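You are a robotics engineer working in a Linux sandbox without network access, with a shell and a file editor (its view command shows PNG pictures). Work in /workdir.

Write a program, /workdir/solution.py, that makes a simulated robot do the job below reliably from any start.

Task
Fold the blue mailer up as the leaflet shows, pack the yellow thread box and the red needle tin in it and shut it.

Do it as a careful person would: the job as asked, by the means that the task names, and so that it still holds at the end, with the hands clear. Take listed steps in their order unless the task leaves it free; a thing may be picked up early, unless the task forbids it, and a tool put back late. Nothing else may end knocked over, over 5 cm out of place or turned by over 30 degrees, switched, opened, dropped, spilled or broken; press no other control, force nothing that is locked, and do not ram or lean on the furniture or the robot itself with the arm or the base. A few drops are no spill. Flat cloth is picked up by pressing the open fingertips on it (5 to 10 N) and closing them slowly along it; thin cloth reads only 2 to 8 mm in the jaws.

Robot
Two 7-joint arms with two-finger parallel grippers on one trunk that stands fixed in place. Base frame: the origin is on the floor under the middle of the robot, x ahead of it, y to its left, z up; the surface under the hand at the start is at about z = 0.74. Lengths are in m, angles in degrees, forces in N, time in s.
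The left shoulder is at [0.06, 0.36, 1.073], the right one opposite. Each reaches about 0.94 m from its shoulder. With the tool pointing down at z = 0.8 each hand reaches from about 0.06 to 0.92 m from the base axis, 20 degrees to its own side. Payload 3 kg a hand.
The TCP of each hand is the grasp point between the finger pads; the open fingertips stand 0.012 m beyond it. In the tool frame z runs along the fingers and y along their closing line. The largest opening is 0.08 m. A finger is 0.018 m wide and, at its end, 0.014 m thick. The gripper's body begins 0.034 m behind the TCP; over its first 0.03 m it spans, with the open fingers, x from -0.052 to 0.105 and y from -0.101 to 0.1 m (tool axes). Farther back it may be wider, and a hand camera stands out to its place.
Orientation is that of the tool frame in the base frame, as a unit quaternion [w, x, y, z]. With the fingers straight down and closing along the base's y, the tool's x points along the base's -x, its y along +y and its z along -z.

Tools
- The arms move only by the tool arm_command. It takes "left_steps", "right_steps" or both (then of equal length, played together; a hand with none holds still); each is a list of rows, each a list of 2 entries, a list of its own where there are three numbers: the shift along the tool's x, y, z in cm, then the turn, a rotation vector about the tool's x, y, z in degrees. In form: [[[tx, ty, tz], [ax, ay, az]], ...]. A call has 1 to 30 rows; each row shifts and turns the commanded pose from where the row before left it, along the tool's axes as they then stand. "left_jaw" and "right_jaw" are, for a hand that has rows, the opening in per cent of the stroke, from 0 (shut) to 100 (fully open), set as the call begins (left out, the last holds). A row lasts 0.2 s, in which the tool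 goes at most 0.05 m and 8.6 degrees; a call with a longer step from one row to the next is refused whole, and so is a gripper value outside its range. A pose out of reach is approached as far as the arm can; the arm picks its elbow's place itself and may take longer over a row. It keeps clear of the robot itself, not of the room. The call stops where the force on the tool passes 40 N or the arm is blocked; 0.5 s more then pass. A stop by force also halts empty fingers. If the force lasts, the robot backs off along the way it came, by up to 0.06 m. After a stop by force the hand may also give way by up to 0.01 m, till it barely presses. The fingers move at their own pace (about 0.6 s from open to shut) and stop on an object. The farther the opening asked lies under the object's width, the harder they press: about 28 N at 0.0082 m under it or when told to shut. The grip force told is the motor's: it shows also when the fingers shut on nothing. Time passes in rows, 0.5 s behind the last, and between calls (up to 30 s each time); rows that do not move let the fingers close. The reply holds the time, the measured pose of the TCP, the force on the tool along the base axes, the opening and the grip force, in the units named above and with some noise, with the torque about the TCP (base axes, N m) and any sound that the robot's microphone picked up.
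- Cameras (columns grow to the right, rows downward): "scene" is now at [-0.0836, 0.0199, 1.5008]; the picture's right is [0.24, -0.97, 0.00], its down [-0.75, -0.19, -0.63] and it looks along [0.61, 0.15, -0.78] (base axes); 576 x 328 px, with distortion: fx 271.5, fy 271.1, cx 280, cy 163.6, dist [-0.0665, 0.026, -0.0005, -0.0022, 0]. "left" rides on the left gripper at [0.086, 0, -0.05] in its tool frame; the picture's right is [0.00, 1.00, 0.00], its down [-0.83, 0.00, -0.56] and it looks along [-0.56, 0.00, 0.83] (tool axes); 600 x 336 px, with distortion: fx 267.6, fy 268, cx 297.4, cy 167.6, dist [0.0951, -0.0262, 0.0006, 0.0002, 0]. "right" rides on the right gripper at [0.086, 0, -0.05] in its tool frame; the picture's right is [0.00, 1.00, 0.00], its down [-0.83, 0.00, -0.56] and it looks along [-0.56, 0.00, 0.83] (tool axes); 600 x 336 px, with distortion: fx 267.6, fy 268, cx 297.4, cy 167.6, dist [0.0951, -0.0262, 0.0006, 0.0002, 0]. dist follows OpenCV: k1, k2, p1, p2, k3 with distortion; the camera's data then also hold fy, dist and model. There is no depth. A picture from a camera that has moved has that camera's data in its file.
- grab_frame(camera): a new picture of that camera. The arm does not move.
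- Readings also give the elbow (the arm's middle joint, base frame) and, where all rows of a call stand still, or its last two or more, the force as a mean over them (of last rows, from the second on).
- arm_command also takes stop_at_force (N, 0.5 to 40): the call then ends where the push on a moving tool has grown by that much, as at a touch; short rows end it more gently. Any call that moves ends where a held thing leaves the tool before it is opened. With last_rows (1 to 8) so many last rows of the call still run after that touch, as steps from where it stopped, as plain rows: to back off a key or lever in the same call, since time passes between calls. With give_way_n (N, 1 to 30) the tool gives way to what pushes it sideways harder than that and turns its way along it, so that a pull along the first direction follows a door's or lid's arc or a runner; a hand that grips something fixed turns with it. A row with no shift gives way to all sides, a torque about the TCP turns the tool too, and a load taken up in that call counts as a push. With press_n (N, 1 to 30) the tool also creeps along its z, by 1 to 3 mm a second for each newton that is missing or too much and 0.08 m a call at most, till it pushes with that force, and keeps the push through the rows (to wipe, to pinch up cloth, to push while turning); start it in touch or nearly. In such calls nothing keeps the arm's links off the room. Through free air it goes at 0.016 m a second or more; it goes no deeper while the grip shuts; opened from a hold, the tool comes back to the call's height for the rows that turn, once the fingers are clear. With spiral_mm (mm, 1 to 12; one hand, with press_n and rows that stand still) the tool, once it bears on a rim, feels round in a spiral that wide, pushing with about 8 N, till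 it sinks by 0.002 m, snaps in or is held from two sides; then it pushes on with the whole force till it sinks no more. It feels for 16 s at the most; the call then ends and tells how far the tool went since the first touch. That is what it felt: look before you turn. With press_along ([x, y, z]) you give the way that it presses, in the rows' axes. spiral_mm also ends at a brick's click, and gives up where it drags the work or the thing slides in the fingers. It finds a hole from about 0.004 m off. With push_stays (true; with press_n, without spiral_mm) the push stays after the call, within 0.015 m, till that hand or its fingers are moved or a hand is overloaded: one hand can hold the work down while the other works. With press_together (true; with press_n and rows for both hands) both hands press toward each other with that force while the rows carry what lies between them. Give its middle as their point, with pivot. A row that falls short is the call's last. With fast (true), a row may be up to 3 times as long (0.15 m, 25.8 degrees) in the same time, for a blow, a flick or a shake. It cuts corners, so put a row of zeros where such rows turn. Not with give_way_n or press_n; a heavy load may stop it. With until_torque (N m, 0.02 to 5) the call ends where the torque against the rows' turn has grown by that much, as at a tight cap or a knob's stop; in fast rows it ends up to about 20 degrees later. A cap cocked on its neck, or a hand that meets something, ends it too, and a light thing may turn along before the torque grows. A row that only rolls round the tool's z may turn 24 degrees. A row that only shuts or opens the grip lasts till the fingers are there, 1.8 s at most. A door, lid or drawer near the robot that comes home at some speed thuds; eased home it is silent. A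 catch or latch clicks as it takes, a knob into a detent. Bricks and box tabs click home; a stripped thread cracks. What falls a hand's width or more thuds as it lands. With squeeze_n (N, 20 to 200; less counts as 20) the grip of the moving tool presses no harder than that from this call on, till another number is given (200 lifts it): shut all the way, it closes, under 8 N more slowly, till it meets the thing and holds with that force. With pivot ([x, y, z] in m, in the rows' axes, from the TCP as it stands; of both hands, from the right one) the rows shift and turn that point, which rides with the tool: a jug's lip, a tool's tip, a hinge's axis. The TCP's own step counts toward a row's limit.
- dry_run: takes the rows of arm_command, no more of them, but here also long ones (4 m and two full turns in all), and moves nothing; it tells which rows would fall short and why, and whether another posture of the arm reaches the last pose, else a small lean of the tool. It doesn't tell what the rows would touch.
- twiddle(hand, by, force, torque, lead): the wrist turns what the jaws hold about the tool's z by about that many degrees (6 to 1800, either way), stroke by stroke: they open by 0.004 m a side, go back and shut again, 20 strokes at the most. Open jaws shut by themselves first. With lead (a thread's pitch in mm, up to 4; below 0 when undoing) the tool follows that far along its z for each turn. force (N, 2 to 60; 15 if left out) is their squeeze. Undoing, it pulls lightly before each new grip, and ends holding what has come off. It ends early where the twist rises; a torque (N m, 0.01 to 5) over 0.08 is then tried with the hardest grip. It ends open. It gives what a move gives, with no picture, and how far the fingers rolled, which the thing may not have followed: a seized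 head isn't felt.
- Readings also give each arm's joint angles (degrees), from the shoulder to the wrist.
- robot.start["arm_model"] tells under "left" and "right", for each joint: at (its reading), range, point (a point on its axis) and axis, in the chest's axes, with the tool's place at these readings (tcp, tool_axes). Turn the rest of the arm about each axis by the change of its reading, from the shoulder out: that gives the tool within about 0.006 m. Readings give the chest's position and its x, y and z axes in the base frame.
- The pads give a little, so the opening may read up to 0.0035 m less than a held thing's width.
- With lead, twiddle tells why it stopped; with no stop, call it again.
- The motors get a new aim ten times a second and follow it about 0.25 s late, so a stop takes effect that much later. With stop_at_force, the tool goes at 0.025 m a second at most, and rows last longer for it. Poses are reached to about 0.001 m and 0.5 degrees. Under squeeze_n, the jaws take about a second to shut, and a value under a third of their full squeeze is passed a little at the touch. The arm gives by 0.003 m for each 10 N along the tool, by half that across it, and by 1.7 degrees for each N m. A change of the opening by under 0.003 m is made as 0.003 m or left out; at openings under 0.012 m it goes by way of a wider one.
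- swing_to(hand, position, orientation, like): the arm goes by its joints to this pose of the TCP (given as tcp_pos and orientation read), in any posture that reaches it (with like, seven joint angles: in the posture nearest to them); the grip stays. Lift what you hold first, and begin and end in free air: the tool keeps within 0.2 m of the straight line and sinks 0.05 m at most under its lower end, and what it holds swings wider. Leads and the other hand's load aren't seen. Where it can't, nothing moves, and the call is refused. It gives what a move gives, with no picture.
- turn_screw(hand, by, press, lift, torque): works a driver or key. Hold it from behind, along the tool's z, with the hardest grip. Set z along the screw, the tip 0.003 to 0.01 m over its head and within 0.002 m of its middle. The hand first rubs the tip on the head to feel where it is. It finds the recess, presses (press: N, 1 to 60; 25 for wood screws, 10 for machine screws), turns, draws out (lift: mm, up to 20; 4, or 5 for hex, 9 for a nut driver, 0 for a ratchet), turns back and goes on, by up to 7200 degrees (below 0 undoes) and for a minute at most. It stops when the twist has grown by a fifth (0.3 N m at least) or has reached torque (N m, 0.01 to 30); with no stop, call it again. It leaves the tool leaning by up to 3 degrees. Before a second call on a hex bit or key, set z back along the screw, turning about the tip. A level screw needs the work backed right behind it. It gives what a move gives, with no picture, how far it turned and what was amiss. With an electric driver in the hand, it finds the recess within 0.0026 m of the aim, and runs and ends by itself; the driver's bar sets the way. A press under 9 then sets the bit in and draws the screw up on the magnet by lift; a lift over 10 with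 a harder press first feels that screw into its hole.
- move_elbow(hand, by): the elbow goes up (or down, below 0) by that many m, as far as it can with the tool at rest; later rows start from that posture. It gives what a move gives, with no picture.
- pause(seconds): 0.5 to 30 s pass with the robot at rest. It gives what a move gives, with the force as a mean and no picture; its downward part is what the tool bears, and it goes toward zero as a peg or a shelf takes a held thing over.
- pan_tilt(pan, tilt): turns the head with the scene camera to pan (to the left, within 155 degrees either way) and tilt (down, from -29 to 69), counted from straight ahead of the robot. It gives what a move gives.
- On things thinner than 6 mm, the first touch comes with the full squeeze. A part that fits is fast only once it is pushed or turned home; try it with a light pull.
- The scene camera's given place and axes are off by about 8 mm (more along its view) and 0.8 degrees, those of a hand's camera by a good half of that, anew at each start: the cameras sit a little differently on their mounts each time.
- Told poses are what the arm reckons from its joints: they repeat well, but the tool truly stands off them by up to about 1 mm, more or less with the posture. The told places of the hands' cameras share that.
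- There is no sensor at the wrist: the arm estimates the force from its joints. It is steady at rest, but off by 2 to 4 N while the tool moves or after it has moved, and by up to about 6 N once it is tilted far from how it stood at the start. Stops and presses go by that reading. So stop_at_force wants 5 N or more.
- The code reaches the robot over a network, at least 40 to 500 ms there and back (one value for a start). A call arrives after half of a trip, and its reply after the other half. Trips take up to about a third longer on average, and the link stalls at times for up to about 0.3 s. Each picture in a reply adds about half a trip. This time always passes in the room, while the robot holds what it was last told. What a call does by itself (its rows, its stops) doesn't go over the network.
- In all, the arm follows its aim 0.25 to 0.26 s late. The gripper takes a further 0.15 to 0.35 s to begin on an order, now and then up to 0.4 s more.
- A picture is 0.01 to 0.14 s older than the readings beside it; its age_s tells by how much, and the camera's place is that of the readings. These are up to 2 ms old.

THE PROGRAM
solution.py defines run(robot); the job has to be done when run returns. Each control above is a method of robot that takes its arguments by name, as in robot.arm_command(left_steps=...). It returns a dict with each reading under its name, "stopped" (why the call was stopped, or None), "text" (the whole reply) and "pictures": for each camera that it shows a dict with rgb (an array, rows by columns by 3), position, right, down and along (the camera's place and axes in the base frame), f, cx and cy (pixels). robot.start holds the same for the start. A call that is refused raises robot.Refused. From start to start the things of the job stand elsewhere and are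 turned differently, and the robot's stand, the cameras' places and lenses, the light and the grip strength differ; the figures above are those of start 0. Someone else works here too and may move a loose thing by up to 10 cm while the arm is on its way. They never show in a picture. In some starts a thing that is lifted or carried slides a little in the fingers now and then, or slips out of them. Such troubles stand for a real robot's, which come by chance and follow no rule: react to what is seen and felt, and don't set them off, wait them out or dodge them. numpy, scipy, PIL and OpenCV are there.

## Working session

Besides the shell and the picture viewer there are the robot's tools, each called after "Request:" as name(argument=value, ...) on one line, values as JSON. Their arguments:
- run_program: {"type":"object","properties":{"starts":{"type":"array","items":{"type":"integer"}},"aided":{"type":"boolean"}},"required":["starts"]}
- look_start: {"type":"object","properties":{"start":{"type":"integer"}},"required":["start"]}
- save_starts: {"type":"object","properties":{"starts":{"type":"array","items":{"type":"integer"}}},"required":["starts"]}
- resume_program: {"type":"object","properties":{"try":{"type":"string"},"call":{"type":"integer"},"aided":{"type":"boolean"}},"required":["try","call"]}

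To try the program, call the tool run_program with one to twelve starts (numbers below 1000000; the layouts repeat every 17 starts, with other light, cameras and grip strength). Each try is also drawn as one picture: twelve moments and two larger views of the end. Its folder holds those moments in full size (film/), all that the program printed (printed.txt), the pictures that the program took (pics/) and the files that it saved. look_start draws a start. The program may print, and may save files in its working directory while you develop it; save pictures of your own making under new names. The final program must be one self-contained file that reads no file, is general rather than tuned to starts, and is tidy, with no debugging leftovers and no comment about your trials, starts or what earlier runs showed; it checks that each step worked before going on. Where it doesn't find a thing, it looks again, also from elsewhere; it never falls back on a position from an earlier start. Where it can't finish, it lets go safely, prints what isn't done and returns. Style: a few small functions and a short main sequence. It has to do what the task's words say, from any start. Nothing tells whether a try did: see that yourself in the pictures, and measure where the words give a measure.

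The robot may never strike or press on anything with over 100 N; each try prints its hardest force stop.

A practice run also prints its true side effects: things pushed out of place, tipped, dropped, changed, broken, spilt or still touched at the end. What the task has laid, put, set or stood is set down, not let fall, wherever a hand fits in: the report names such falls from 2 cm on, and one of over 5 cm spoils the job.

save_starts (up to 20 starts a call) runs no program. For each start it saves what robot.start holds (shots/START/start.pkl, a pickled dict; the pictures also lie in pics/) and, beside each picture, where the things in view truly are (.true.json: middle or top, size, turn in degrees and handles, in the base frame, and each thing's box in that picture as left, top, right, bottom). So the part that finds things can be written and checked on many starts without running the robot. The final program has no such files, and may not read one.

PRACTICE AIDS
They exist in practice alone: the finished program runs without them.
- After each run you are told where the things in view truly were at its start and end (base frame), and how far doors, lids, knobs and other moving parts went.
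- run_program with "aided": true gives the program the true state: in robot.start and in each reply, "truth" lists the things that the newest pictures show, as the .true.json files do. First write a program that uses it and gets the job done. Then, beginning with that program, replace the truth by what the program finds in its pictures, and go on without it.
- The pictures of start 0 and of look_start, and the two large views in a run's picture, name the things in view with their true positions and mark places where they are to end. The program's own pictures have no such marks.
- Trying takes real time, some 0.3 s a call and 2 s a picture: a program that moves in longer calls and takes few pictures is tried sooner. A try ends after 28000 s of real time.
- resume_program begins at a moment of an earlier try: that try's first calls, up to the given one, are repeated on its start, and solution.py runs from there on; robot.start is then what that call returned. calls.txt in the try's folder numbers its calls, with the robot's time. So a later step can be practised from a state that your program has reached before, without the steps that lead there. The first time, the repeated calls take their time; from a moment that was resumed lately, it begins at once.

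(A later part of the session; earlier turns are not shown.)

```bash
cd /workdir && cat core.py && cat devlog.py && cat stages.py && cat exp.py
```

```text
import numpy as np
import cv2
from scipy.spatial.transform import Rotation

HANDS = ("left", "right")
TABLE = 740.0                      # lengths are in mm and angles in degrees throughout
FINGERTIP = 12.0                   # how far the fingertips stand beyond the TCP
CAMERA_FROM = {"left": -85.0, "right": 60.0}   # the wrist turns the camera from this azimuth on


def turn(axis, degrees):
    return Rotation.from_rotvec(np.radians(degrees) * np.array(axis, float)).as_matrix()


def spin(degrees):
    return turn((0, 0, 1), degrees)


def cos(degrees):
    return np.cos(np.radians(degrees))


def sin(degrees):
    return np.sin(np.radians(degrees))


def tool(camera, lean=0.0, toward=0.0):
    """Fingers down, the camera at one azimuth, the wrist leaning toward another."""
    return turn((-sin(toward), cos(toward), 0), lean) @ spin(camera) @ np.diag([1.0, -1.0, -1.0])


def lean_and_roll(hand, axes):
    """Splits an orientation into a lean vector and a camera azimuth within the wrist's range."""
    axis = np.cross((0, 0, -1), axes[:, 2])
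    lean = axis * np.degrees(np.arctan2(np.linalg.norm(axis), -axes[2, 2])) / max(np.linalg.norm(axis), 1e-9)
    x = turn(lean, -1) @ axes[:, 0]
    roll = (np.degrees(np.arctan2(x[1], x[0])) - CAMERA_FROM[hand]) % 360 + CAMERA_FROM[hand]
    return np.array([lean[0], lean[1], roll])


class Trouble(Exception):
    """A step did not go as planned."""


class Frame:
    """A place on the table with a heading."""

    def __init__(self, x=0.0, y=0.0, yaw=0.0):
        self.x, self.y, self.yaw = x, y, yaw
        self.origin, self.axes = np.array([x, y, TABLE]), spin(yaw)

    def world(self, points):
        return np.asarray(points, float) @ self.axes.T + self.origin

    def local(self, points):
        return (np.asarray(points, float) - self.origin) @ self.axes

    def pose(self, tip, axes):
        return self.world(tip), self.axes @ axes

    def tipped(self, u, degrees):
        """The same frame with its front raised about the line across the table at u."""
        frame = Frame(self.x, self.y, self.yaw)
        frame.axes = self.axes @ turn((0, -1, 0), degrees)
        frame.origin = self.world((u, 0, 0)) - u * frame.axes[:, 0]
        return frame


class Arms:
    """Moves the fingertips through poses (point, axes) given in the base frame."""

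    def __init__(self, robot):
        self.robot, self.state, self.heard = robot, robot.start, ""
        self.aim = {hand: self.measured(hand) for hand in HANDS}

    def measured(self, hand):
        w, x, y, z = self.state[hand + "_orientation"]
        axes = Rotation.from_quat([x, y, z, w]).as_matrix()
        return 1000 * np.array(self.state[hand + "_tcp_pos"]) + FINGERTIP * axes[:, 2], axes

    def sync(self, *hands):
        self.aim.update({hand: self.measured(hand) for hand in hands})

    def force(self, hand):
        return np.array(self.state[hand + "_wrist_force"])

    def gap(self, hand):
        return 1000 * self.state[hand + "_finger_gap"]

    def waypoints(self, ways, step):
        """Cuts the hands' ways into rows of equal number."""
        now = {h: np.r_[self.aim[h][0], lean_and_roll(h, self.aim[h][1])] for h in ways}
        rows = {h: [] for h in ways}
        for i in range(max(map(len, ways.values()))):
            goal = {h: way[min(i, len(way) - 1)] for h, way in ways.items()}
            goal = {h: np.r_[tip, lean_and_roll(h, axes)] for h, (tip, axes) in goal.items()}
            change = [goal[h] - now[h] for h in ways]
            count = max(max(np.linalg.norm(d[:3]) / step, np.linalg.norm(d[3:]) / min(7.5, step)) for d in change)
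            for h in ways:
                for q in np.linspace(now[h], goal[h], int(count) + 2)[1:]:
                    rows[h].append((q[:3], turn((q[3], q[4], 0), 1) @ tool(q[5])))
            now = goal
        return rows

    def move(self, step=45.0, jaws=None, loose=False, **ways):
        """Plays the ways of one or both hands; step is mm a row. False if the robot stopped."""
        options = {key: ways.pop(key) for key in list(ways) if key not in HANDS}
        options.update({hand + "_jaw": gap / 0.8 for hand, gap in (jaws or {}).items()})
        rows = self.waypoints(ways, step)
        for first in range(0, len(next(iter(rows.values()))), 30):
            steps = {hand + "_steps": [self.row(hand, pose) for pose in poses[first:first + 30]]
                     for hand, poses in rows.items()}
            self.state = self.robot.arm_command(**steps, **options)
            self.heard += self.state["text"]
            off = max(np.linalg.norm(self.measured(hand)[0] - self.aim[hand][0]) for hand in rows)
            if self.state["stopped"] or off > 10 and not loose and "press_n" not in options:
                self.sync(*HANDS)
                if "stop_at_force" in options and self.state["stopped"]:
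                    return False
                raise Trouble(self.state["stopped"] or "a hand fell %.0f mm short" % off)
        return True

    def row(self, hand, pose):
        (tip, axes), (new_tip, new_axes) = self.aim[hand], pose
        self.aim[hand] = pose
        shift = new_tip - FINGERTIP * new_axes[:, 2] - tip + FINGERTIP * axes[:, 2]
        return [(shift @ axes / 10).tolist(), np.degrees(Rotation.from_matrix(axes.T @ new_axes).as_rotvec()).tolist()]

    def go(self, hand, way, step=45.0, gap=None, **options):
        return self.move(step, None if gap is None else {hand: gap}, **{hand: way}, **options)

    def grip(self, hand, gap):
        self.go(hand, [self.aim[hand]] * 6, gap=gap)
        return self.gap(hand)

    def shifted(self, hand, by):
        return self.aim[hand][0] + by, self.aim[hand][1]

    def at_height(self, hand, height):
        tip, axes = self.aim[hand]
        return np.array([tip[0], tip[1], TABLE + height]), axes


# ---------------------------------------------------------------- the mailer's die-cut shape
# Mailer frame: u toward the front wall, v across, z up from the table.

def both_halves(half):
    return half + [(u, -v) for u, v in half[::-1]]


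def panels():
    """name: (parent, a point on the crease, the way out from it, outline), parents first."""
    notch = [(123.5 - 10.5 * sin(a), 10.5 * cos(a)) for a in (0, 30, 60)]
    corner = [(-282 - 18 * sin(a), 64 + 18 * cos(a)) for a in (0, 30, 60, 90)]
    shape = {
        "base": (None, (0, 0), (1, 0), both_halves([(-61.5, 98), (61.5, 98)])),
        "front": ("base", (61.5, 0), (1, 0), both_halves([(61.5, 95), (123.5, 95)] + notch)),
        "back": ("base", (-61.5, 0), (-1, 0), both_halves([(-61.5, 95), (-124.6, 95)])),
        "lid": ("back", (-124.6, 0), (-1, 0), both_halves([(-124.6, 87), (-244, 87)])),
        "tuck": ("lid", (-244, 0), (-1, 0), both_halves([(-244, 82)] + corner)),
    }
    ear = [(64, 95), (64.5, 148), (67, 151.5), (106, 151.5), (119, 127), (121.5, 95)]
    wing = [(-126, 87), (-126.5, 92), (-133, 106), (-142, 116), (-157, 127), (-178, 140), (-218.5, 140), (-237, 87)]
    sides = {
        "front ear": ("front", 95, ear),
        "back ear": ("back", 95, [(-u - 0.5, v) for u, v in ear]),
        "wing": ("lid", 87, wing),
        "outer": ("base", 98.2, [(-62.5, 98.2), (-62.5, 161.3), (62.5, 161.3), (62.5, 98.2)]),
        "top": ("outer", 161.3, [(-58.5, 161.3), (-58.5, 168), (58.5, 168), (58.5, 161.3)]),
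        "inner": ("top", 168, [(-58.5, 168), (-57, 229), (57, 229), (58.5, 168)]),
    }
    for name, (parent, crease, outline) in sides.items():
        for side in (1, -1):
            shape[name, side] = ((parent, side) if parent in sides else parent, (0, side * crease), (0, side),
                                 [(u, side * v) for u, v in outline])
    return shape


PANELS = panels()


def placed_panels(angles):
    """name: (axes, offset) that take a panel from the flat blank to where these folds put it."""
    placed = {None: (np.eye(3), np.zeros(3))}
    for name, (parent, point, out, _) in PANELS.items():
        crease, fold = np.array([*point, 1.5]), turn((out[1], -out[0], 0), angles.get(name, 0.0))
        axes, offset = placed[parent]
        placed[name] = axes @ fold, offset + axes @ (crease - fold @ crease)
    return placed

# ---- dev logging
np.set_printoptions(precision=1,suppress=True,linewidth=220)
LOG=open('log.txt','w'); JLOG=open('joints.txt','w')
def log(*a): print(*a,file=LOG,flush=True)
SHORT={'front wall':'F','back wall':'B','lid':'Lid','tuck flap':'Tuck','left front ear':'fe-','right front ear':'fe+','left back ear':'be-','right back ear':'be+','left outer wall':'O-','left wall top':'T-','left inner wall':'I-','right outer wall':'O+','right wall top':'T+','right inner wall':'I+','left lid wing':'W-','right lid wing':'W+'}
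class Spy:
    def __init__(s,robot):
        s.r=robot; s.start=robot.start; s.Refused=robot.Refused; s.n=0; s.frame=Frame(); s.verbose=True; s.angles={}
        if 'left_tcp_pos' not in s.start: s.start=robot.pause(seconds=0.5); s.n+=1
    def __getattr__(s,name):
        def call(**k):
            r=getattr(s.r,name)(**k); s.n+=1
            if name=='arm_command' and s.verbose:
                o=f'{s.n:3d} {r["time_s"]:4.0f}s'
                for h in HANDS:
                    if h+'_steps' in k or np.linalg.norm(r[h+'_wrist_force'])>6:
                        w,x,y,z=r[h+'_orientation']; A=Rotation.from_quat([x,y,z,w]).as_matrix()
                        tip=s.frame.local(1000*np.array(r[h+'_tcp_pos'])+12*A[:,2])
                        f=np.array(r[h+'_wrist_force'])@s.frame.axes
                        o+=f" {h[0].upper()} {tip[0]:.1f},{tip[1]:.1f},{tip[2]:.1f} f{f[0]:.0f},{f[1]:.0f},{f[2]:.0f} g{r[h+'_finger_gap']*1000:.1f}"
                        JLOG.write(f"{s.n} {h} "+' '.join(map(str,r[h+'_joint angles']))+'\n'); JLOG.flush()
                ex=[l for l in r['text'].split('\n') if l.split(':')[0] not in r and 'joints allow' not in l and l.strip()]
                ex+=[f'{a}={b}' for a,b in r.items() if 'sound' in a or 'hear' in a or 'micro' in a]
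                log(o,*ex,('STOP '+r['stopped'].replace('the force on the tool ','').replace('(the readings are from after the stop)','').split('; the commanded')[0][11:]) if r['stopped'] else '')
            return r
        return call
    def true(s,*cams,tag=''):
        for c in cams or ('scene',):
            r=s.grab_frame(camera=c)
            if 'pictures' in r: cv2.imwrite(f's{s.n:03d}_{c}.png',r['pictures'][c]['rgb'][...,::-1])
        T={t['name']:t for t in r.get('truth',[])}; s.things=T
        ang={SHORT[k[12:]]:t['now'] for k,t in T.items() if 'now' in t and k[12:] in SHORT}
        s.angles.update(ang); m=T.get('blue mailer'); f=None; pose=''
        if m:
            f=Frame(m['centre'][0]*1000,m['centre'][1]*1000,m['yaw']-90)
            pose=f"{s.frame.local(np.array(m['centre'])*1000)} dyaw {(f.yaw-s.frame.yaw+180)%360-180:.0f} tilt {m['tilt']}"
        log(f'{s.n:3d} TRUE {tag}',pose,' '.join(f'{k}={ang[k]:.0f}' for k in SHORT.values() if k in ang and abs(ang[k])>1.5))
        return f

THICK = 13.5                       # a fingertip along the closing line; it is 18 wide
HALF = 9.0


def stage(arms, name, box=None, angles=None, skip=()):
    r = arms.robot
    log('==', name)
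    if box is not None:
        r.frame = box
    if type(r.r).__name__ == 'Fake':
        r.r.stage = name
        if angles is not None:
            r.r.set_box(box, angles, skip)
        else:
            r.r.box = None


def sweep(start, end, step=5.0):
    return np.linspace(start, end, int(abs(end - start) / step) + 2)


def travel(arms, height, jaws=None, **goals):
    """Straight up to a height, across, and down to the goal."""
    ways = {}
    for hand, (tip, axes) in goals.items():
        top = max(height + TABLE, tip[2])
        ways[hand] = [arms.at_height(hand, max(height, arms.aim[hand][0][2] - TABLE)), (np.r_[tip[:2], top], axes), (tip, axes)]
    return arms.move(jaws=jaws, **ways)


def feel(arms, hand, pose, force=6, step=1.5):
    """Creeps toward a pose until something is touched; tells whether it was."""
    return not arms.go(hand, [pose], step=step, stop_at_force=force)


def hold_down(arms, box, u, v, axes):
    travel(arms, 150, {"left": 80}, left=box.pose((u, v, 12), axes))
    feel(arms, "left", box.pose((u, v, 1), axes), step=1.0)
    arms.go("left", [arms.aim["left"]] * 7, press_n=20, push_stays=True, press_along=(axes.T @ (0, 0, -1)).tolist())


def lift_off(arms, hand, by):
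    arms.sync(hand)
    arms.go(hand, [arms.shifted(hand, by)], loose=True)
    arms.sync(hand)


class Crease:
    """Poses of the right fingertips in the plane across a crease: r outward from it, z up."""

    def __init__(self, box, point, outward, camera):
        self.box, self.point, self.outward, self.camera = box, np.array([*point, 0.0]), outward, camera
        self.out = np.array([cos(outward), sin(outward), 0])

    def at(self, r, z, lean=0.0, lead=THICK, roll=0.0):
        """The pose that puts at (r, z) the fingertip corner lying lead inward of the hand's middle."""
        axes = turn(np.cross((0, 0, 1), self.out), lean) @ turn(self.out, 3) @ tool(self.camera + roll)
        return self.box.pose(self.point + (r + lead * cos(lean)) * self.out + (0, 0, z - lead * sin(lean)), axes)

    def kick_up(self, arms, reach):
        """Lifts a flat flap by friction on its edge, far enough that it stays off the table."""
        travel(arms, 110, {"right": 0}, right=self.at(reach + 8, 7))
        if feel(arms, "right", self.at(reach + 8, -3)):
            self.point[2] = arms.measured("right")[0][2] - TABLE
        if feel(arms, "right", self.at(reach - 7, -0.5), force=7):
            self.point += self.out * ((arms.measured("right")[0] - self.at(reach, 0)[0]) @ self.box.axes @ self.out)
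        log('edge', self.point)
        arms.go("right", [self.at(reach - 5, -1)], step=2)
        way = [self.at((reach - 1) * cos(a) - 4.5, (reach - 1) * sin(a) - 1) for a in sweep(0, 48, 4)]
        arms.go("right", way, step=6)
        arms.robot.true()


def on_face(r, angle):
    """A point on the outer face of a panel that stands at this angle."""
    return r * cos(angle) + 1.5 * sin(angle), 1.5 + r * sin(angle) - 1.5 * cos(angle)


GRIP_V = -55


def on_wall(box, swing=0.0, lean=0.0):
    """The right hand on the front wall while the base is swung up about the back crease."""
    tip = np.array([-61.5 + 123 * cos(swing) - 31 * sin(lean), GRIP_V, 1.5 + 123 * sin(swing) + 31 * cos(lean)])
    return box.pose(tip, tool(270, lean, 180))


def raise_front(arms, box):
    hold_down(arms, box, -45, 50, tool(135, 22, 135))
    crease = Crease(box, (61.5, -45), 0, 270)
    crease.kick_up(arms, 62)
    arms.go("right", [crease.at(72, 47), crease.at(72, 11, 15)], step=20)
    arms.robot.true()
    way = [crease.at(r, z, lean) for r, z, lean in ((58, 12, 15), (44, 28, 15), (22, 44, 8))]
    way += [crease.at(*on_face(50, a)) for a in sweep(90, 122)]
    arms.go("right", way, step=9)
    arms.robot.true()
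    arms.go("right", [crease.at(10, 66), crease.at(30, 80)], step=20)
    arms.robot.true()
    tip, axes = on_wall(box)
    arms.go("right", [(tip + box.axes @ (12, 0, 50), axes)] * 3 + [(tip + box.axes @ (12, 0, 0), axes)], gap=80)
    arms.go("right", [(tip, axes)] * 6, gap=0)
    lift_off(arms, 'left', (0, 0, 45))
    return arms.gap("right") > 1.2


def slide(arms, box, *goals):
    way = []
    for goal in goals:
        way += [on_wall(Frame(*p)) for p in np.linspace((box.x, box.y, box.yaw), (goal.x, goal.y, goal.yaw), 2 + int(abs(goal.yaw - box.yaw) / 7))]
        box = goal
    arms.go("right", way, step=20)


def raise_back(arms, box, away):
    hold_down(arms, box, -170, 60, tool(120, 20, 120))
    swung = lambda a, b: [on_wall(box, s, max(0, s - 100)) for s in sweep(a, b)]
    arms.go("right", swung(0, 108), step=12); arms.robot.true()
    lift_off(arms, 'left', box.axes @ (-25, 10, 45))
    arms.go('left', [away])
    arms.go("right", swung(108, 141), step=8); arms.robot.pause(seconds=15); arms.robot.true()
    arms.go("right", swung(141, 0), step=14); arms.robot.true()


def overfold_front(arms, box):
    """Presses the front wall far over, so that it afterwards stands upright by itself."""
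    hold_down(arms, box, 0, 195, tool(90, 20, 90))
    arms.grip("right", 70)
    crease = Crease(box, (61.5, 45), 0, 270)
    arms.go("right", [arms.at_height("right", 85), crease.at(72, 85)])
    arms.go("right", [crease.at(72, 85)] * 3 + [crease.at(72, 14, 15)], gap=0, step=20)
    way = [crease.at(r, z, lean) for r, z, lean in ((58, 14, 15), (44, 28, 15), (22, 44, 8))]
    arms.go("right", way + [crease.at(*on_face(50, a)) for a in sweep(90, 153)], step=9)
    arms.robot.pause(seconds=15)
    arms.robot.true()
    arms.go("right", [crease.at(*on_face(50, 120)), crease.at(10, 60), crease.at(30, 90), box.pose((90, -180, 150), tool(270))], step=30)
    lift_off(arms, "left", (0, 0, 45))
    arms.robot.true()


def on_front(box, side, up=0.0, out=0.0):
    """The left hand on the front wall, at the end away from the side that is worked on."""
    return box.pose((61.5 + out, -side * (62 + 0.4 * up), 33 + up), tool(-side * 90, 22, -side * 90))


def hold_front(arms, box, side, out=0.0):
    travel(arms, 150, {"left": 50}, left=on_front(box, side, 60, out))
    arms.go("left", [on_front(box, side, 0, out)], step=15)
    arms.go("left", [on_front(box, side)] * 6, gap=0)
    return arms.gap("left")


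def fork(box, side, u, w, z, lean=58):
    """The right hand reaching in from beside the box; w counts outward from the walls' ends."""
    return box.pose((u, side * (95 + w), z), tool(-side * 90, lean, side * 90))


def tip_up(arms, box, side, pivot, start, end):
    arms.go("left", [on_front(box.tipped(pivot, a), side) for a in sweep(start, end, 3)], step=20)


def fold_ear(arms, box, side, end, gap, wall):
    """Folds in the ear of the front (1) or back (-1) wall."""
    first = -25 if end > 0 else -14
    def at(a):
        r = np.interp(a, (0, 70, 110, 155), (42, 42, 34, 27))
        z = np.interp(a, (100, 140), (28, 19))
        hinge = 61.5 + (z + 6) / np.tan(np.radians(wall))
        finger = end * (hinge - r * sin(a) + 1.5 * cos(a) - np.interp(a, (75, 105), (-THICK / 2, THICK / 2)))
        return fork(box, side, finger + (gap + THICK) / 2, r * cos(a) + 1.5 * sin(a) + 4.8, z)
    (tip, axes), away = at(first), box.axes @ (0, side * 40, 0)
    arms.go("right", [(tip + away, axes), (tip, axes)], gap=gap, step=30)
    arms.go("right", [at(a) for a in sweep(first, 152, 8)] + [at(152)] * 10, step=9)
    arms.robot.true()
    arms.go("right", [at(120), (at(100)[0] + 2 * away, axes)], step=20)
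    arms.robot.true()


def fold_ears(arms, box, side, A):
    stage(arms, 'to ears%d' % side, box, A)
    travel(arms, 150, {"right": 80}, right=fork(box, side, 130, 100, 50))
    stage(arms, 'fe%d' % side, box, A, [('front ear', side)])
    fold_ear(arms, box, side, 1, 80, 90)
    A['front ear', side] = 85
    stage(arms, 'be%d' % side, box, A, [('back ear', side)])
    fold_ear(arms, box, side, -1, 80, A['back'])
    A['back ear', side] = 85


def raise_side(arms, box, side, A):
    """The left hand tips the box so that the right can get under the side flap and push it upright."""
    stage(arms, 'under%d' % side, box, A, [(n, side) for n in ('outer', 'top', 'inner')])
    arms.go("right", [fork(box, side, 80, 150, 40, 45), fork(box, side, 80, 150, 10, 45)], gap=80, step=30)
    tip_up(arms, box, side, -61.5, 0, 17)
    arms.go("right", [fork(box, side, 80, 125, 10, 45), fork(box, side, 80, 115, 25, 55)], step=10)
    tip_up(arms, box, side, -61.5, 17, 0)
    arms.robot.true()
    at = lambda a, r: fork(box, side, 80, on_face(r, a)[0] + 8, on_face(r, a)[1] - 7.6)
    arms.go("right", [at(a, np.interp(a, (17, 60), (110, 88))) for a in sweep(17, 60)], step=10)
    arms.go("right", [at(a, 88) for a in sweep(60, 95)] + [at(95, 88)] * 8, step=8)
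    arms.robot.true()
    arms.go("right", [at(60, 88), fork(box, side, 80, 140, 50)], step=20)
    arms.robot.true()


def on_side(box, side, w=0.0, z=22.0, lean=14.0, u=38.0):
    """A hand astride a side wall."""
    return box.pose((u, side * (95 + w), z), tool(0, lean, 0))


def prop_lid(arms, box):
    """The left hand leaves the front wall and pushes the lid upright by its wing."""
    arms.grip('left', 40)
    axes = tool(90, 15, 50)
    top = lambda b, up=-22: box.pose((-61.5 + 38 - 167 * cos(b), 108, 167 * sin(b) + up), axes)
    arms.go('left', [on_front(box, -1, 60), box.pose((30, 130, 210), axes), top(64, 45), top(64)], gap=80, step=45)
    arms.robot.true()
    arms.go('left', [top(x) for x in sweep(64, 93)], step=14); arms.robot.true()


def roll_side(arms, box, side, A):
    """Curls the side flap over the ears with one finger and pinches it home."""
    skip = [(n, side) for n in ('outer', 'top', 'inner')]
    stage(arms, 'curl%d' % side, box, A, skip)
    gap = 66
    face = gap / 2 + THICK
    at = lambda w, z, lean=20: on_side(box, side, w, z, lean)
    arms.go("right", [fork(box, side, 38, 170, 110, 30), at(125 + face, 113), at(125 + face, 65)], gap=gap, step=30)
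    arms.go("right", [at(w + face, z) for w, z in [(85, 77), (50, 95), (15, 105), (-10, 107), (-35, 102), (-50, 91), (-58, 76)]], step=10)
    arms.robot.true()
    if side < 0:
        stage(arms, 'prop', box)
        prop_lid(arms, box)
        A['back'] = 90
    stage(arms, 'roll%d' % side, box, A, skip)
    at = lambda w, z: on_side(box, side, w, z)
    arms.go("right", [at(-58 + face, 62), at(-56 + face, 50), at(-54 + face, 42)], step=6); arms.robot.true()
    arms.go("right", [at(-8, 33)], step=4, gap=46); arms.robot.true()
    arms.go("right", [at(-3, 27)], step=3, gap=28); arms.robot.true()
    arms.go("right", [at(0, 27)] * 10, gap=0); arms.robot.true()
    arms.go("right", [at(0, 27)] * 4 + [at(0, 23)], gap=14, step=2); arms.robot.true()
    arms.go("right", [at(0, 23)] * 8, gap=0); arms.robot.true()
    arms.go("right", [at(0, 23)] * 4 + [at(0, 21.5)], gap=20); arms.robot.true()
    arms.go("right", [at(0, 30)] * 2); arms.robot.true()
    for n in ('outer', 'top', 'inner'):
        A[n, side] = 90


def carry(arms, hand, grasp, box, *goals):
    way = []
    for goal in goals:
        way += [grasp(Frame(*p)) for p in np.linspace((box.x, box.y, box.yaw), (goal.x, goal.y, goal.yaw), 2 + int(abs(goal.yaw - box.yaw) / 7))]
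        box = goal
    arms.go(hand, way, step=20)


def begin(robot):
    robot = Spy(robot)
    arms = Arms(robot)
    fake = type(robot.r).__name__ == 'Fake'

    def look(guess=None):
        if fake:
            m = robot.r.T['blue mailer']
            return guess or Frame(m['centre'][0] * 1000, m['centre'][1] * 1000, m['yaw'] - 90)
        return robot.true(tag='look') or guess
    box = look()
    L = 1000 * np.array(robot.r.L[0] if fake else robot.things.get('mailer leaflet', {'centre': [.328, .241, 0]})['centre'])
    return robot, arms, look, box, L




def run(robot):
    try:
        experiment(robot)
    except Trouble as trouble:
        log('TROUBLE', trouble)


def experiment(robot):
    robot, arms, look, box, L = begin(robot)
    fake = type(robot.r).__name__ == 'Fake'
    away = ((L[0] + 250, L[1] - 130, 1050), tool(120))
    if fake:
        box = Frame(690, L[1] - 390, 0)
        arms.move(left=[away], right=[on_wall(box)], jaws={'right': 3})
    A = dict(front=90, back=68)
    stage(arms, 'drag', box)
    D = Frame(L[0] + 200, L[1] - 390, 0)
    slide(arms, box, D)
    box = look(D)
    stage(arms, 'overfold', box, A, ['front'])
    overfold_front(arms, box)
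    box = look(box)
    stage(arms, 'handover', box, A)
    log('gap', hold_front(arms, box, -1))
    box = look(box)
    fold_ears(arms, box, -1, A)
    raise_side(arms, box, -1, A)
    roll_side(arms, box, -1, A)
    stage(arms, 'turn', box)
    arms.go('left', [arms.shifted('left', (0, 0, 70)), away])
    box = look(box)
    arms.go('right', [on_side(box, -1, z=30)] * 6, gap=0)
    C = Frame(L[0] + 290, L[1] - 390, -180)
    carry(arms, 'right', lambda b: on_side(b, -1, z=30), box, Frame(L[0] + 240, L[1] - 400, 0), C)
    arms.grip('right', 50)
    arms.go('right', [arms.at_height('right', 110), C.pose((90, 180, 150), tool(60))])
    box = look(C)
    stage(arms, 'hold2', box, A)
    log('gap', hold_front(arms, box, 1))
    box = look(box)
    fold_ears(arms, box, 1, A)
    raise_side(arms, box, 1, A)
    roll_side(arms, box, 1, A)
```

```bash
cd /workdir && cat exp_back.py && ls runs | tail -5
```

```text
def run(robot):
    robot, arms, look, box, L = begin(robot)
    stage(arms, 'front', box)
    arms.go('right', [box.pose((100, -150, 220), tool(270))])
    if not raise_front(arms, box) and type(robot.r).__name__ != 'Fake': return
    robot.true()
    stage(arms, 'slide', box)
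    away = ((L[0] + 250, L[1] - 130, 1050), tool(120))
    arms.go('left', [arms.shifted('left', box.axes @ (0, 130, 110)), away])
    out = Frame(690, L[1] - 390, 0)
    slide(arms, box, out)
    box = out
    stage(arms, 'back', box)
    robot.true()
    raise_back(arms, box, away)
036_start8
037_start8
038_start8
039_start8
040_start8
```

Request:
resume_program(try="027_start8", call=47, aided=true)

```text
start 8: the program ran to its end; ended at 168 s after 29 calls; force stops 0; side effects: mend box front is still touched; mend box left front ear is still touched; mend box left back ear is still touched; picture: runs/041_start8/film.png
truly, at the start (base frame, m): blue mailer middle [0.589, -0.159, 0.741], turned 85.0 degrees; yellow thread box middle [0.545, 0.286, 0.754], turned 113.0 degrees; blue mailer inside top [0.585, -0.159, 0.743], turned 85.0 degrees; red needle tin middle [0.626, 0.325, 0.753], turned 120.0 degrees; mailer leaflet middle [0.328, 0.241, 0.873], turned 93.0 degrees; blue mailer front wall middle [0.681, -0.166, 0.741], turned to 0.0 degrees (shut 90.0, open 0.0); blue mailer back wall middle [0.496, -0.152, 0.741], turned to -0.0 degrees (shut 90.0, open 0.0); blue mailer left outer wall middle [0.578, -0.289, 0.741], turned to 0.0 degrees (shut 90.0, open 0.0); blue mailer left front ear middle [0.67, -0.288, 0.741], turned to -0.0 degrees (shut 90.0, open 0.0); blue mailer right outer wall middle [0.599, -0.029, 0.741], turned to 0.0 degrees (shut 90.0, open 0.0); blue mailer left wall top middle [0.576, -0.323, 0.741], turned to 0.0 degrees (shut 90.0, open 0.0); blue mailer left back ear middle [0.488, -0.274, 0.741], turned to 0.0 degrees (shut 90.0, open 0.0); posting tray middle [0.586, 0.305, 0.746], turned 116.0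 degrees; blue mailer right front ear middle [0.69, -0.044, 0.741], turned to -0.0 degrees (shut 90.0, open 0.0); blue mailer right back ear middle [0.507, -0.03, 0.741], turned to 0.0 degrees (shut 90.0, open 0.0); blue mailer right wall top middle [0.602, 0.005, 0.741], turned to 0.0 degrees (shut 90.0, open 0.0)
truly, at the end (base frame, m): blue mailer middle [0.523, -0.138, 0.742], turned 85.0 degrees; yellow thread box middle [0.545, 0.286, 0.754], turned 113.0 degrees; blue mailer inside top [0.519, -0.138, 0.743], turned 85.0 degrees; red needle tin middle [0.626, 0.325, 0.753], turned 120.0 degrees; blue mailer left outer wall middle [0.511, -0.268, 0.742], turned to 0.1 degrees (shut 90.0, open 0.0); blue mailer left front ear middle [0.551, -0.225, 0.771], turned to 114.8 degrees (shut 90.0, open 0.0); blue mailer left back ear middle [0.474, -0.229, 0.777], turned to 88.8 degrees (shut 90.0, open 0.0); blue mailer right front ear middle [0.599, -0.023, 0.772], turned to -7.6 degrees (shut 90.0, open 0.0); blue mailer left wall top middle [0.507, -0.302, 0.742], turned to -0.0 degrees (shut 90.0, open 0.0); blue mailer front wall middle [0.584, -0.144, 0.773], turned to 90.5 degrees (shut 90.0, open 0.0); blue mailer left inner wall middle [0.504, -0.336, 0.742], turned to -0.1 degrees (shut 90.0, open 0.0); blue mailer right outer wall middle [0.536, -0.009, 0.742], turned to 0.1 degrees (shut 90.0, open 0.0); blue mailer right wall top middle [0.539, 0.026, 0.742], turned to -0.2 degrees (shut 90.0, open 0.0); blue mailer left lid wing middle [0.426, -0.24, 0.863], turned to 0.6 degrees (shut 90.0, open 0.0); blue mailer back wall middle [0.456, -0.132, 0.773], turned to 78.7 degrees (shut 90.0, open 0.0); blue mailer right back ear middle [0.468, -0.01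, 0.771], turned to 0.0 degrees (shut 90.0, open 0.0)
truly, parts that move: blue mailer front wall turns from 90 (shut) to 0 (open) degrees: 0 at the start, 0 to 145.6 on the way, 90.5 at the end; blue mailer back wall turns from 90 (shut) to 0 (open) degrees: -0 at the start, -0 to 78.7 on the way, 78.7 at the end; blue mailer left outer wall turns from 90 (shut) to 0 (open) degrees: 0 at the start, -0.1 to 0.5 on the way, 0.1 at the end; blue mailer left front ear turns from 90 (shut) to 0 (open) degrees: -0 at the start, -21.6 to 147.8 on the way, 114.8 at the end; blue mailer right outer wall turns from 90 (shut) to 0 (open) degrees: 0 at the start, -0.6 to 0.1 on the way, 0.1 at the end; blue mailer left wall top turns from 90 (shut) to 0 (open) degrees: 0 at the start, -0.2 to 0 on the way, -0 at the end; blue mailer left back ear turns from 90 (shut) to 0 (open) degrees: 0 at the start, 0 to 88.8 on the way, 88.8 at the end; blue mailer right front ear turns from 90 (shut) to 0 (open) degrees: -0 at the start, -21.6 to -0 on the way, -7.6 at the end
```

```bash
cd /workdir && cat $(ls -d runs/* | tail -1)/log.txt
```

```text
  1 TRUE look [ 688. -152.    1.] dyaw 0 tilt 0 F=89 B=67 fe+=-7
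== drag
  2   91s R -98.7,-51.5,31.7 f2,0,1 g2.9 
  3 TRUE look [-160.    1.    2.] dyaw 0 tilt 0 F=89 B=67 fe+=-7
== overfold
  4   94s L 0.5,195.7,12.0 f-1,-2,0 g80.0 
  5   97s L -0.3,196.0,6.1 f-0,-2,1 g80.0 STOP row 9 (left hand): changed by as much as was asked
  6   99s L -0.2,195.9,5.7 f-6,1,21 g80.0 
  7  101s L -0.2,195.8,5.7 f-5,0,21 g80.0 R 61.5,-52.9,31.8 f3,0,0 g70.3 
  8  104s L -0.1,195.8,5.7 f-5,1,21 g80.0 R 146.9,43.9,85.8 f-1,1,1 g70.2 
  9  107s L -0.1,195.8,5.7 f-6,0,21 g80.0 R 146.5,45.3,10.3 f-0,0,-0 g0.0 
 10  113s L -0.4,195.3,5.8 f-5,-0,20 g80.0 R 36.1,45.1,32.1 f10,-1,11 g0.0 
 12 TRUE  [-3. -1.  1.] dyaw -1 tilt 0 F=146 B=66 fe-=-22 fe+=-22
 13  132s L -0.2,195.3,5.8 f-5,1,21 g80.0 R 89.2,-180.0,149.6 f1,1,-1 g0.0 
 14  133s L -0.6,195.7,42.8 f-1,-1,-0 g80.0 
 15 TRUE  [-3. -1.  1.] dyaw -1 tilt 0 F=87 B=66 fe-=-8 fe+=-8
 16 TRUE look [-3. -1.  1.] dyaw -1 tilt 0 F=87 B=66 fe-=-8 fe+=-8
== handover
 17  136s L 61.4,85.9,93.3 f-1,-1,1 g49.9 
 18  138s L 61.2,61.3,33.2 f-2,1,2 g49.9 
 19  140s L 61.3,61.7,33.1 f-1,0,1 g2.9 
gap 2.9
 20 TRUE look [0. 0. 2.] dyaw 0 tilt 0 F=90 B=66 fe-=-8 fe+=-8
== to ears-1
 21  148s R 130.0,-194.7,50.3 f0,-1,2 g80.0 
== fe-1
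 22  149s R 133.9,-136.7,27.8 f1,-1,0 g80.0 
 23  156s R 86.6,-75.8,19.2 f-1,-1,2 g80.0 
 24  158s R 86.6,-75.8,19.2 f-1,-1,2 g80.0 
 25 TRUE  [ 1. -1.  2.] dyaw 1 tilt 0 F=90 B=67 fe-=148 fe+=-8
 26  160s R 67.5,-174.6,27.8 f1,1,0 g80.0 
 27 TRUE  [0. 0. 2.] dyaw 0 tilt 0 F=90 B=67 fe-=83 fe+=-8
== be-1
 28  162s R -46.9,-140.2,27.7 f1,0,-0 g80.0 
 29  168s L 63.7,70.5,33.0 f-0,19,2 g3.7 R 1.9,-87.5,23.2 f5,-22,9 g80.0 
TROUBLE a hand fell 13 mm short
```

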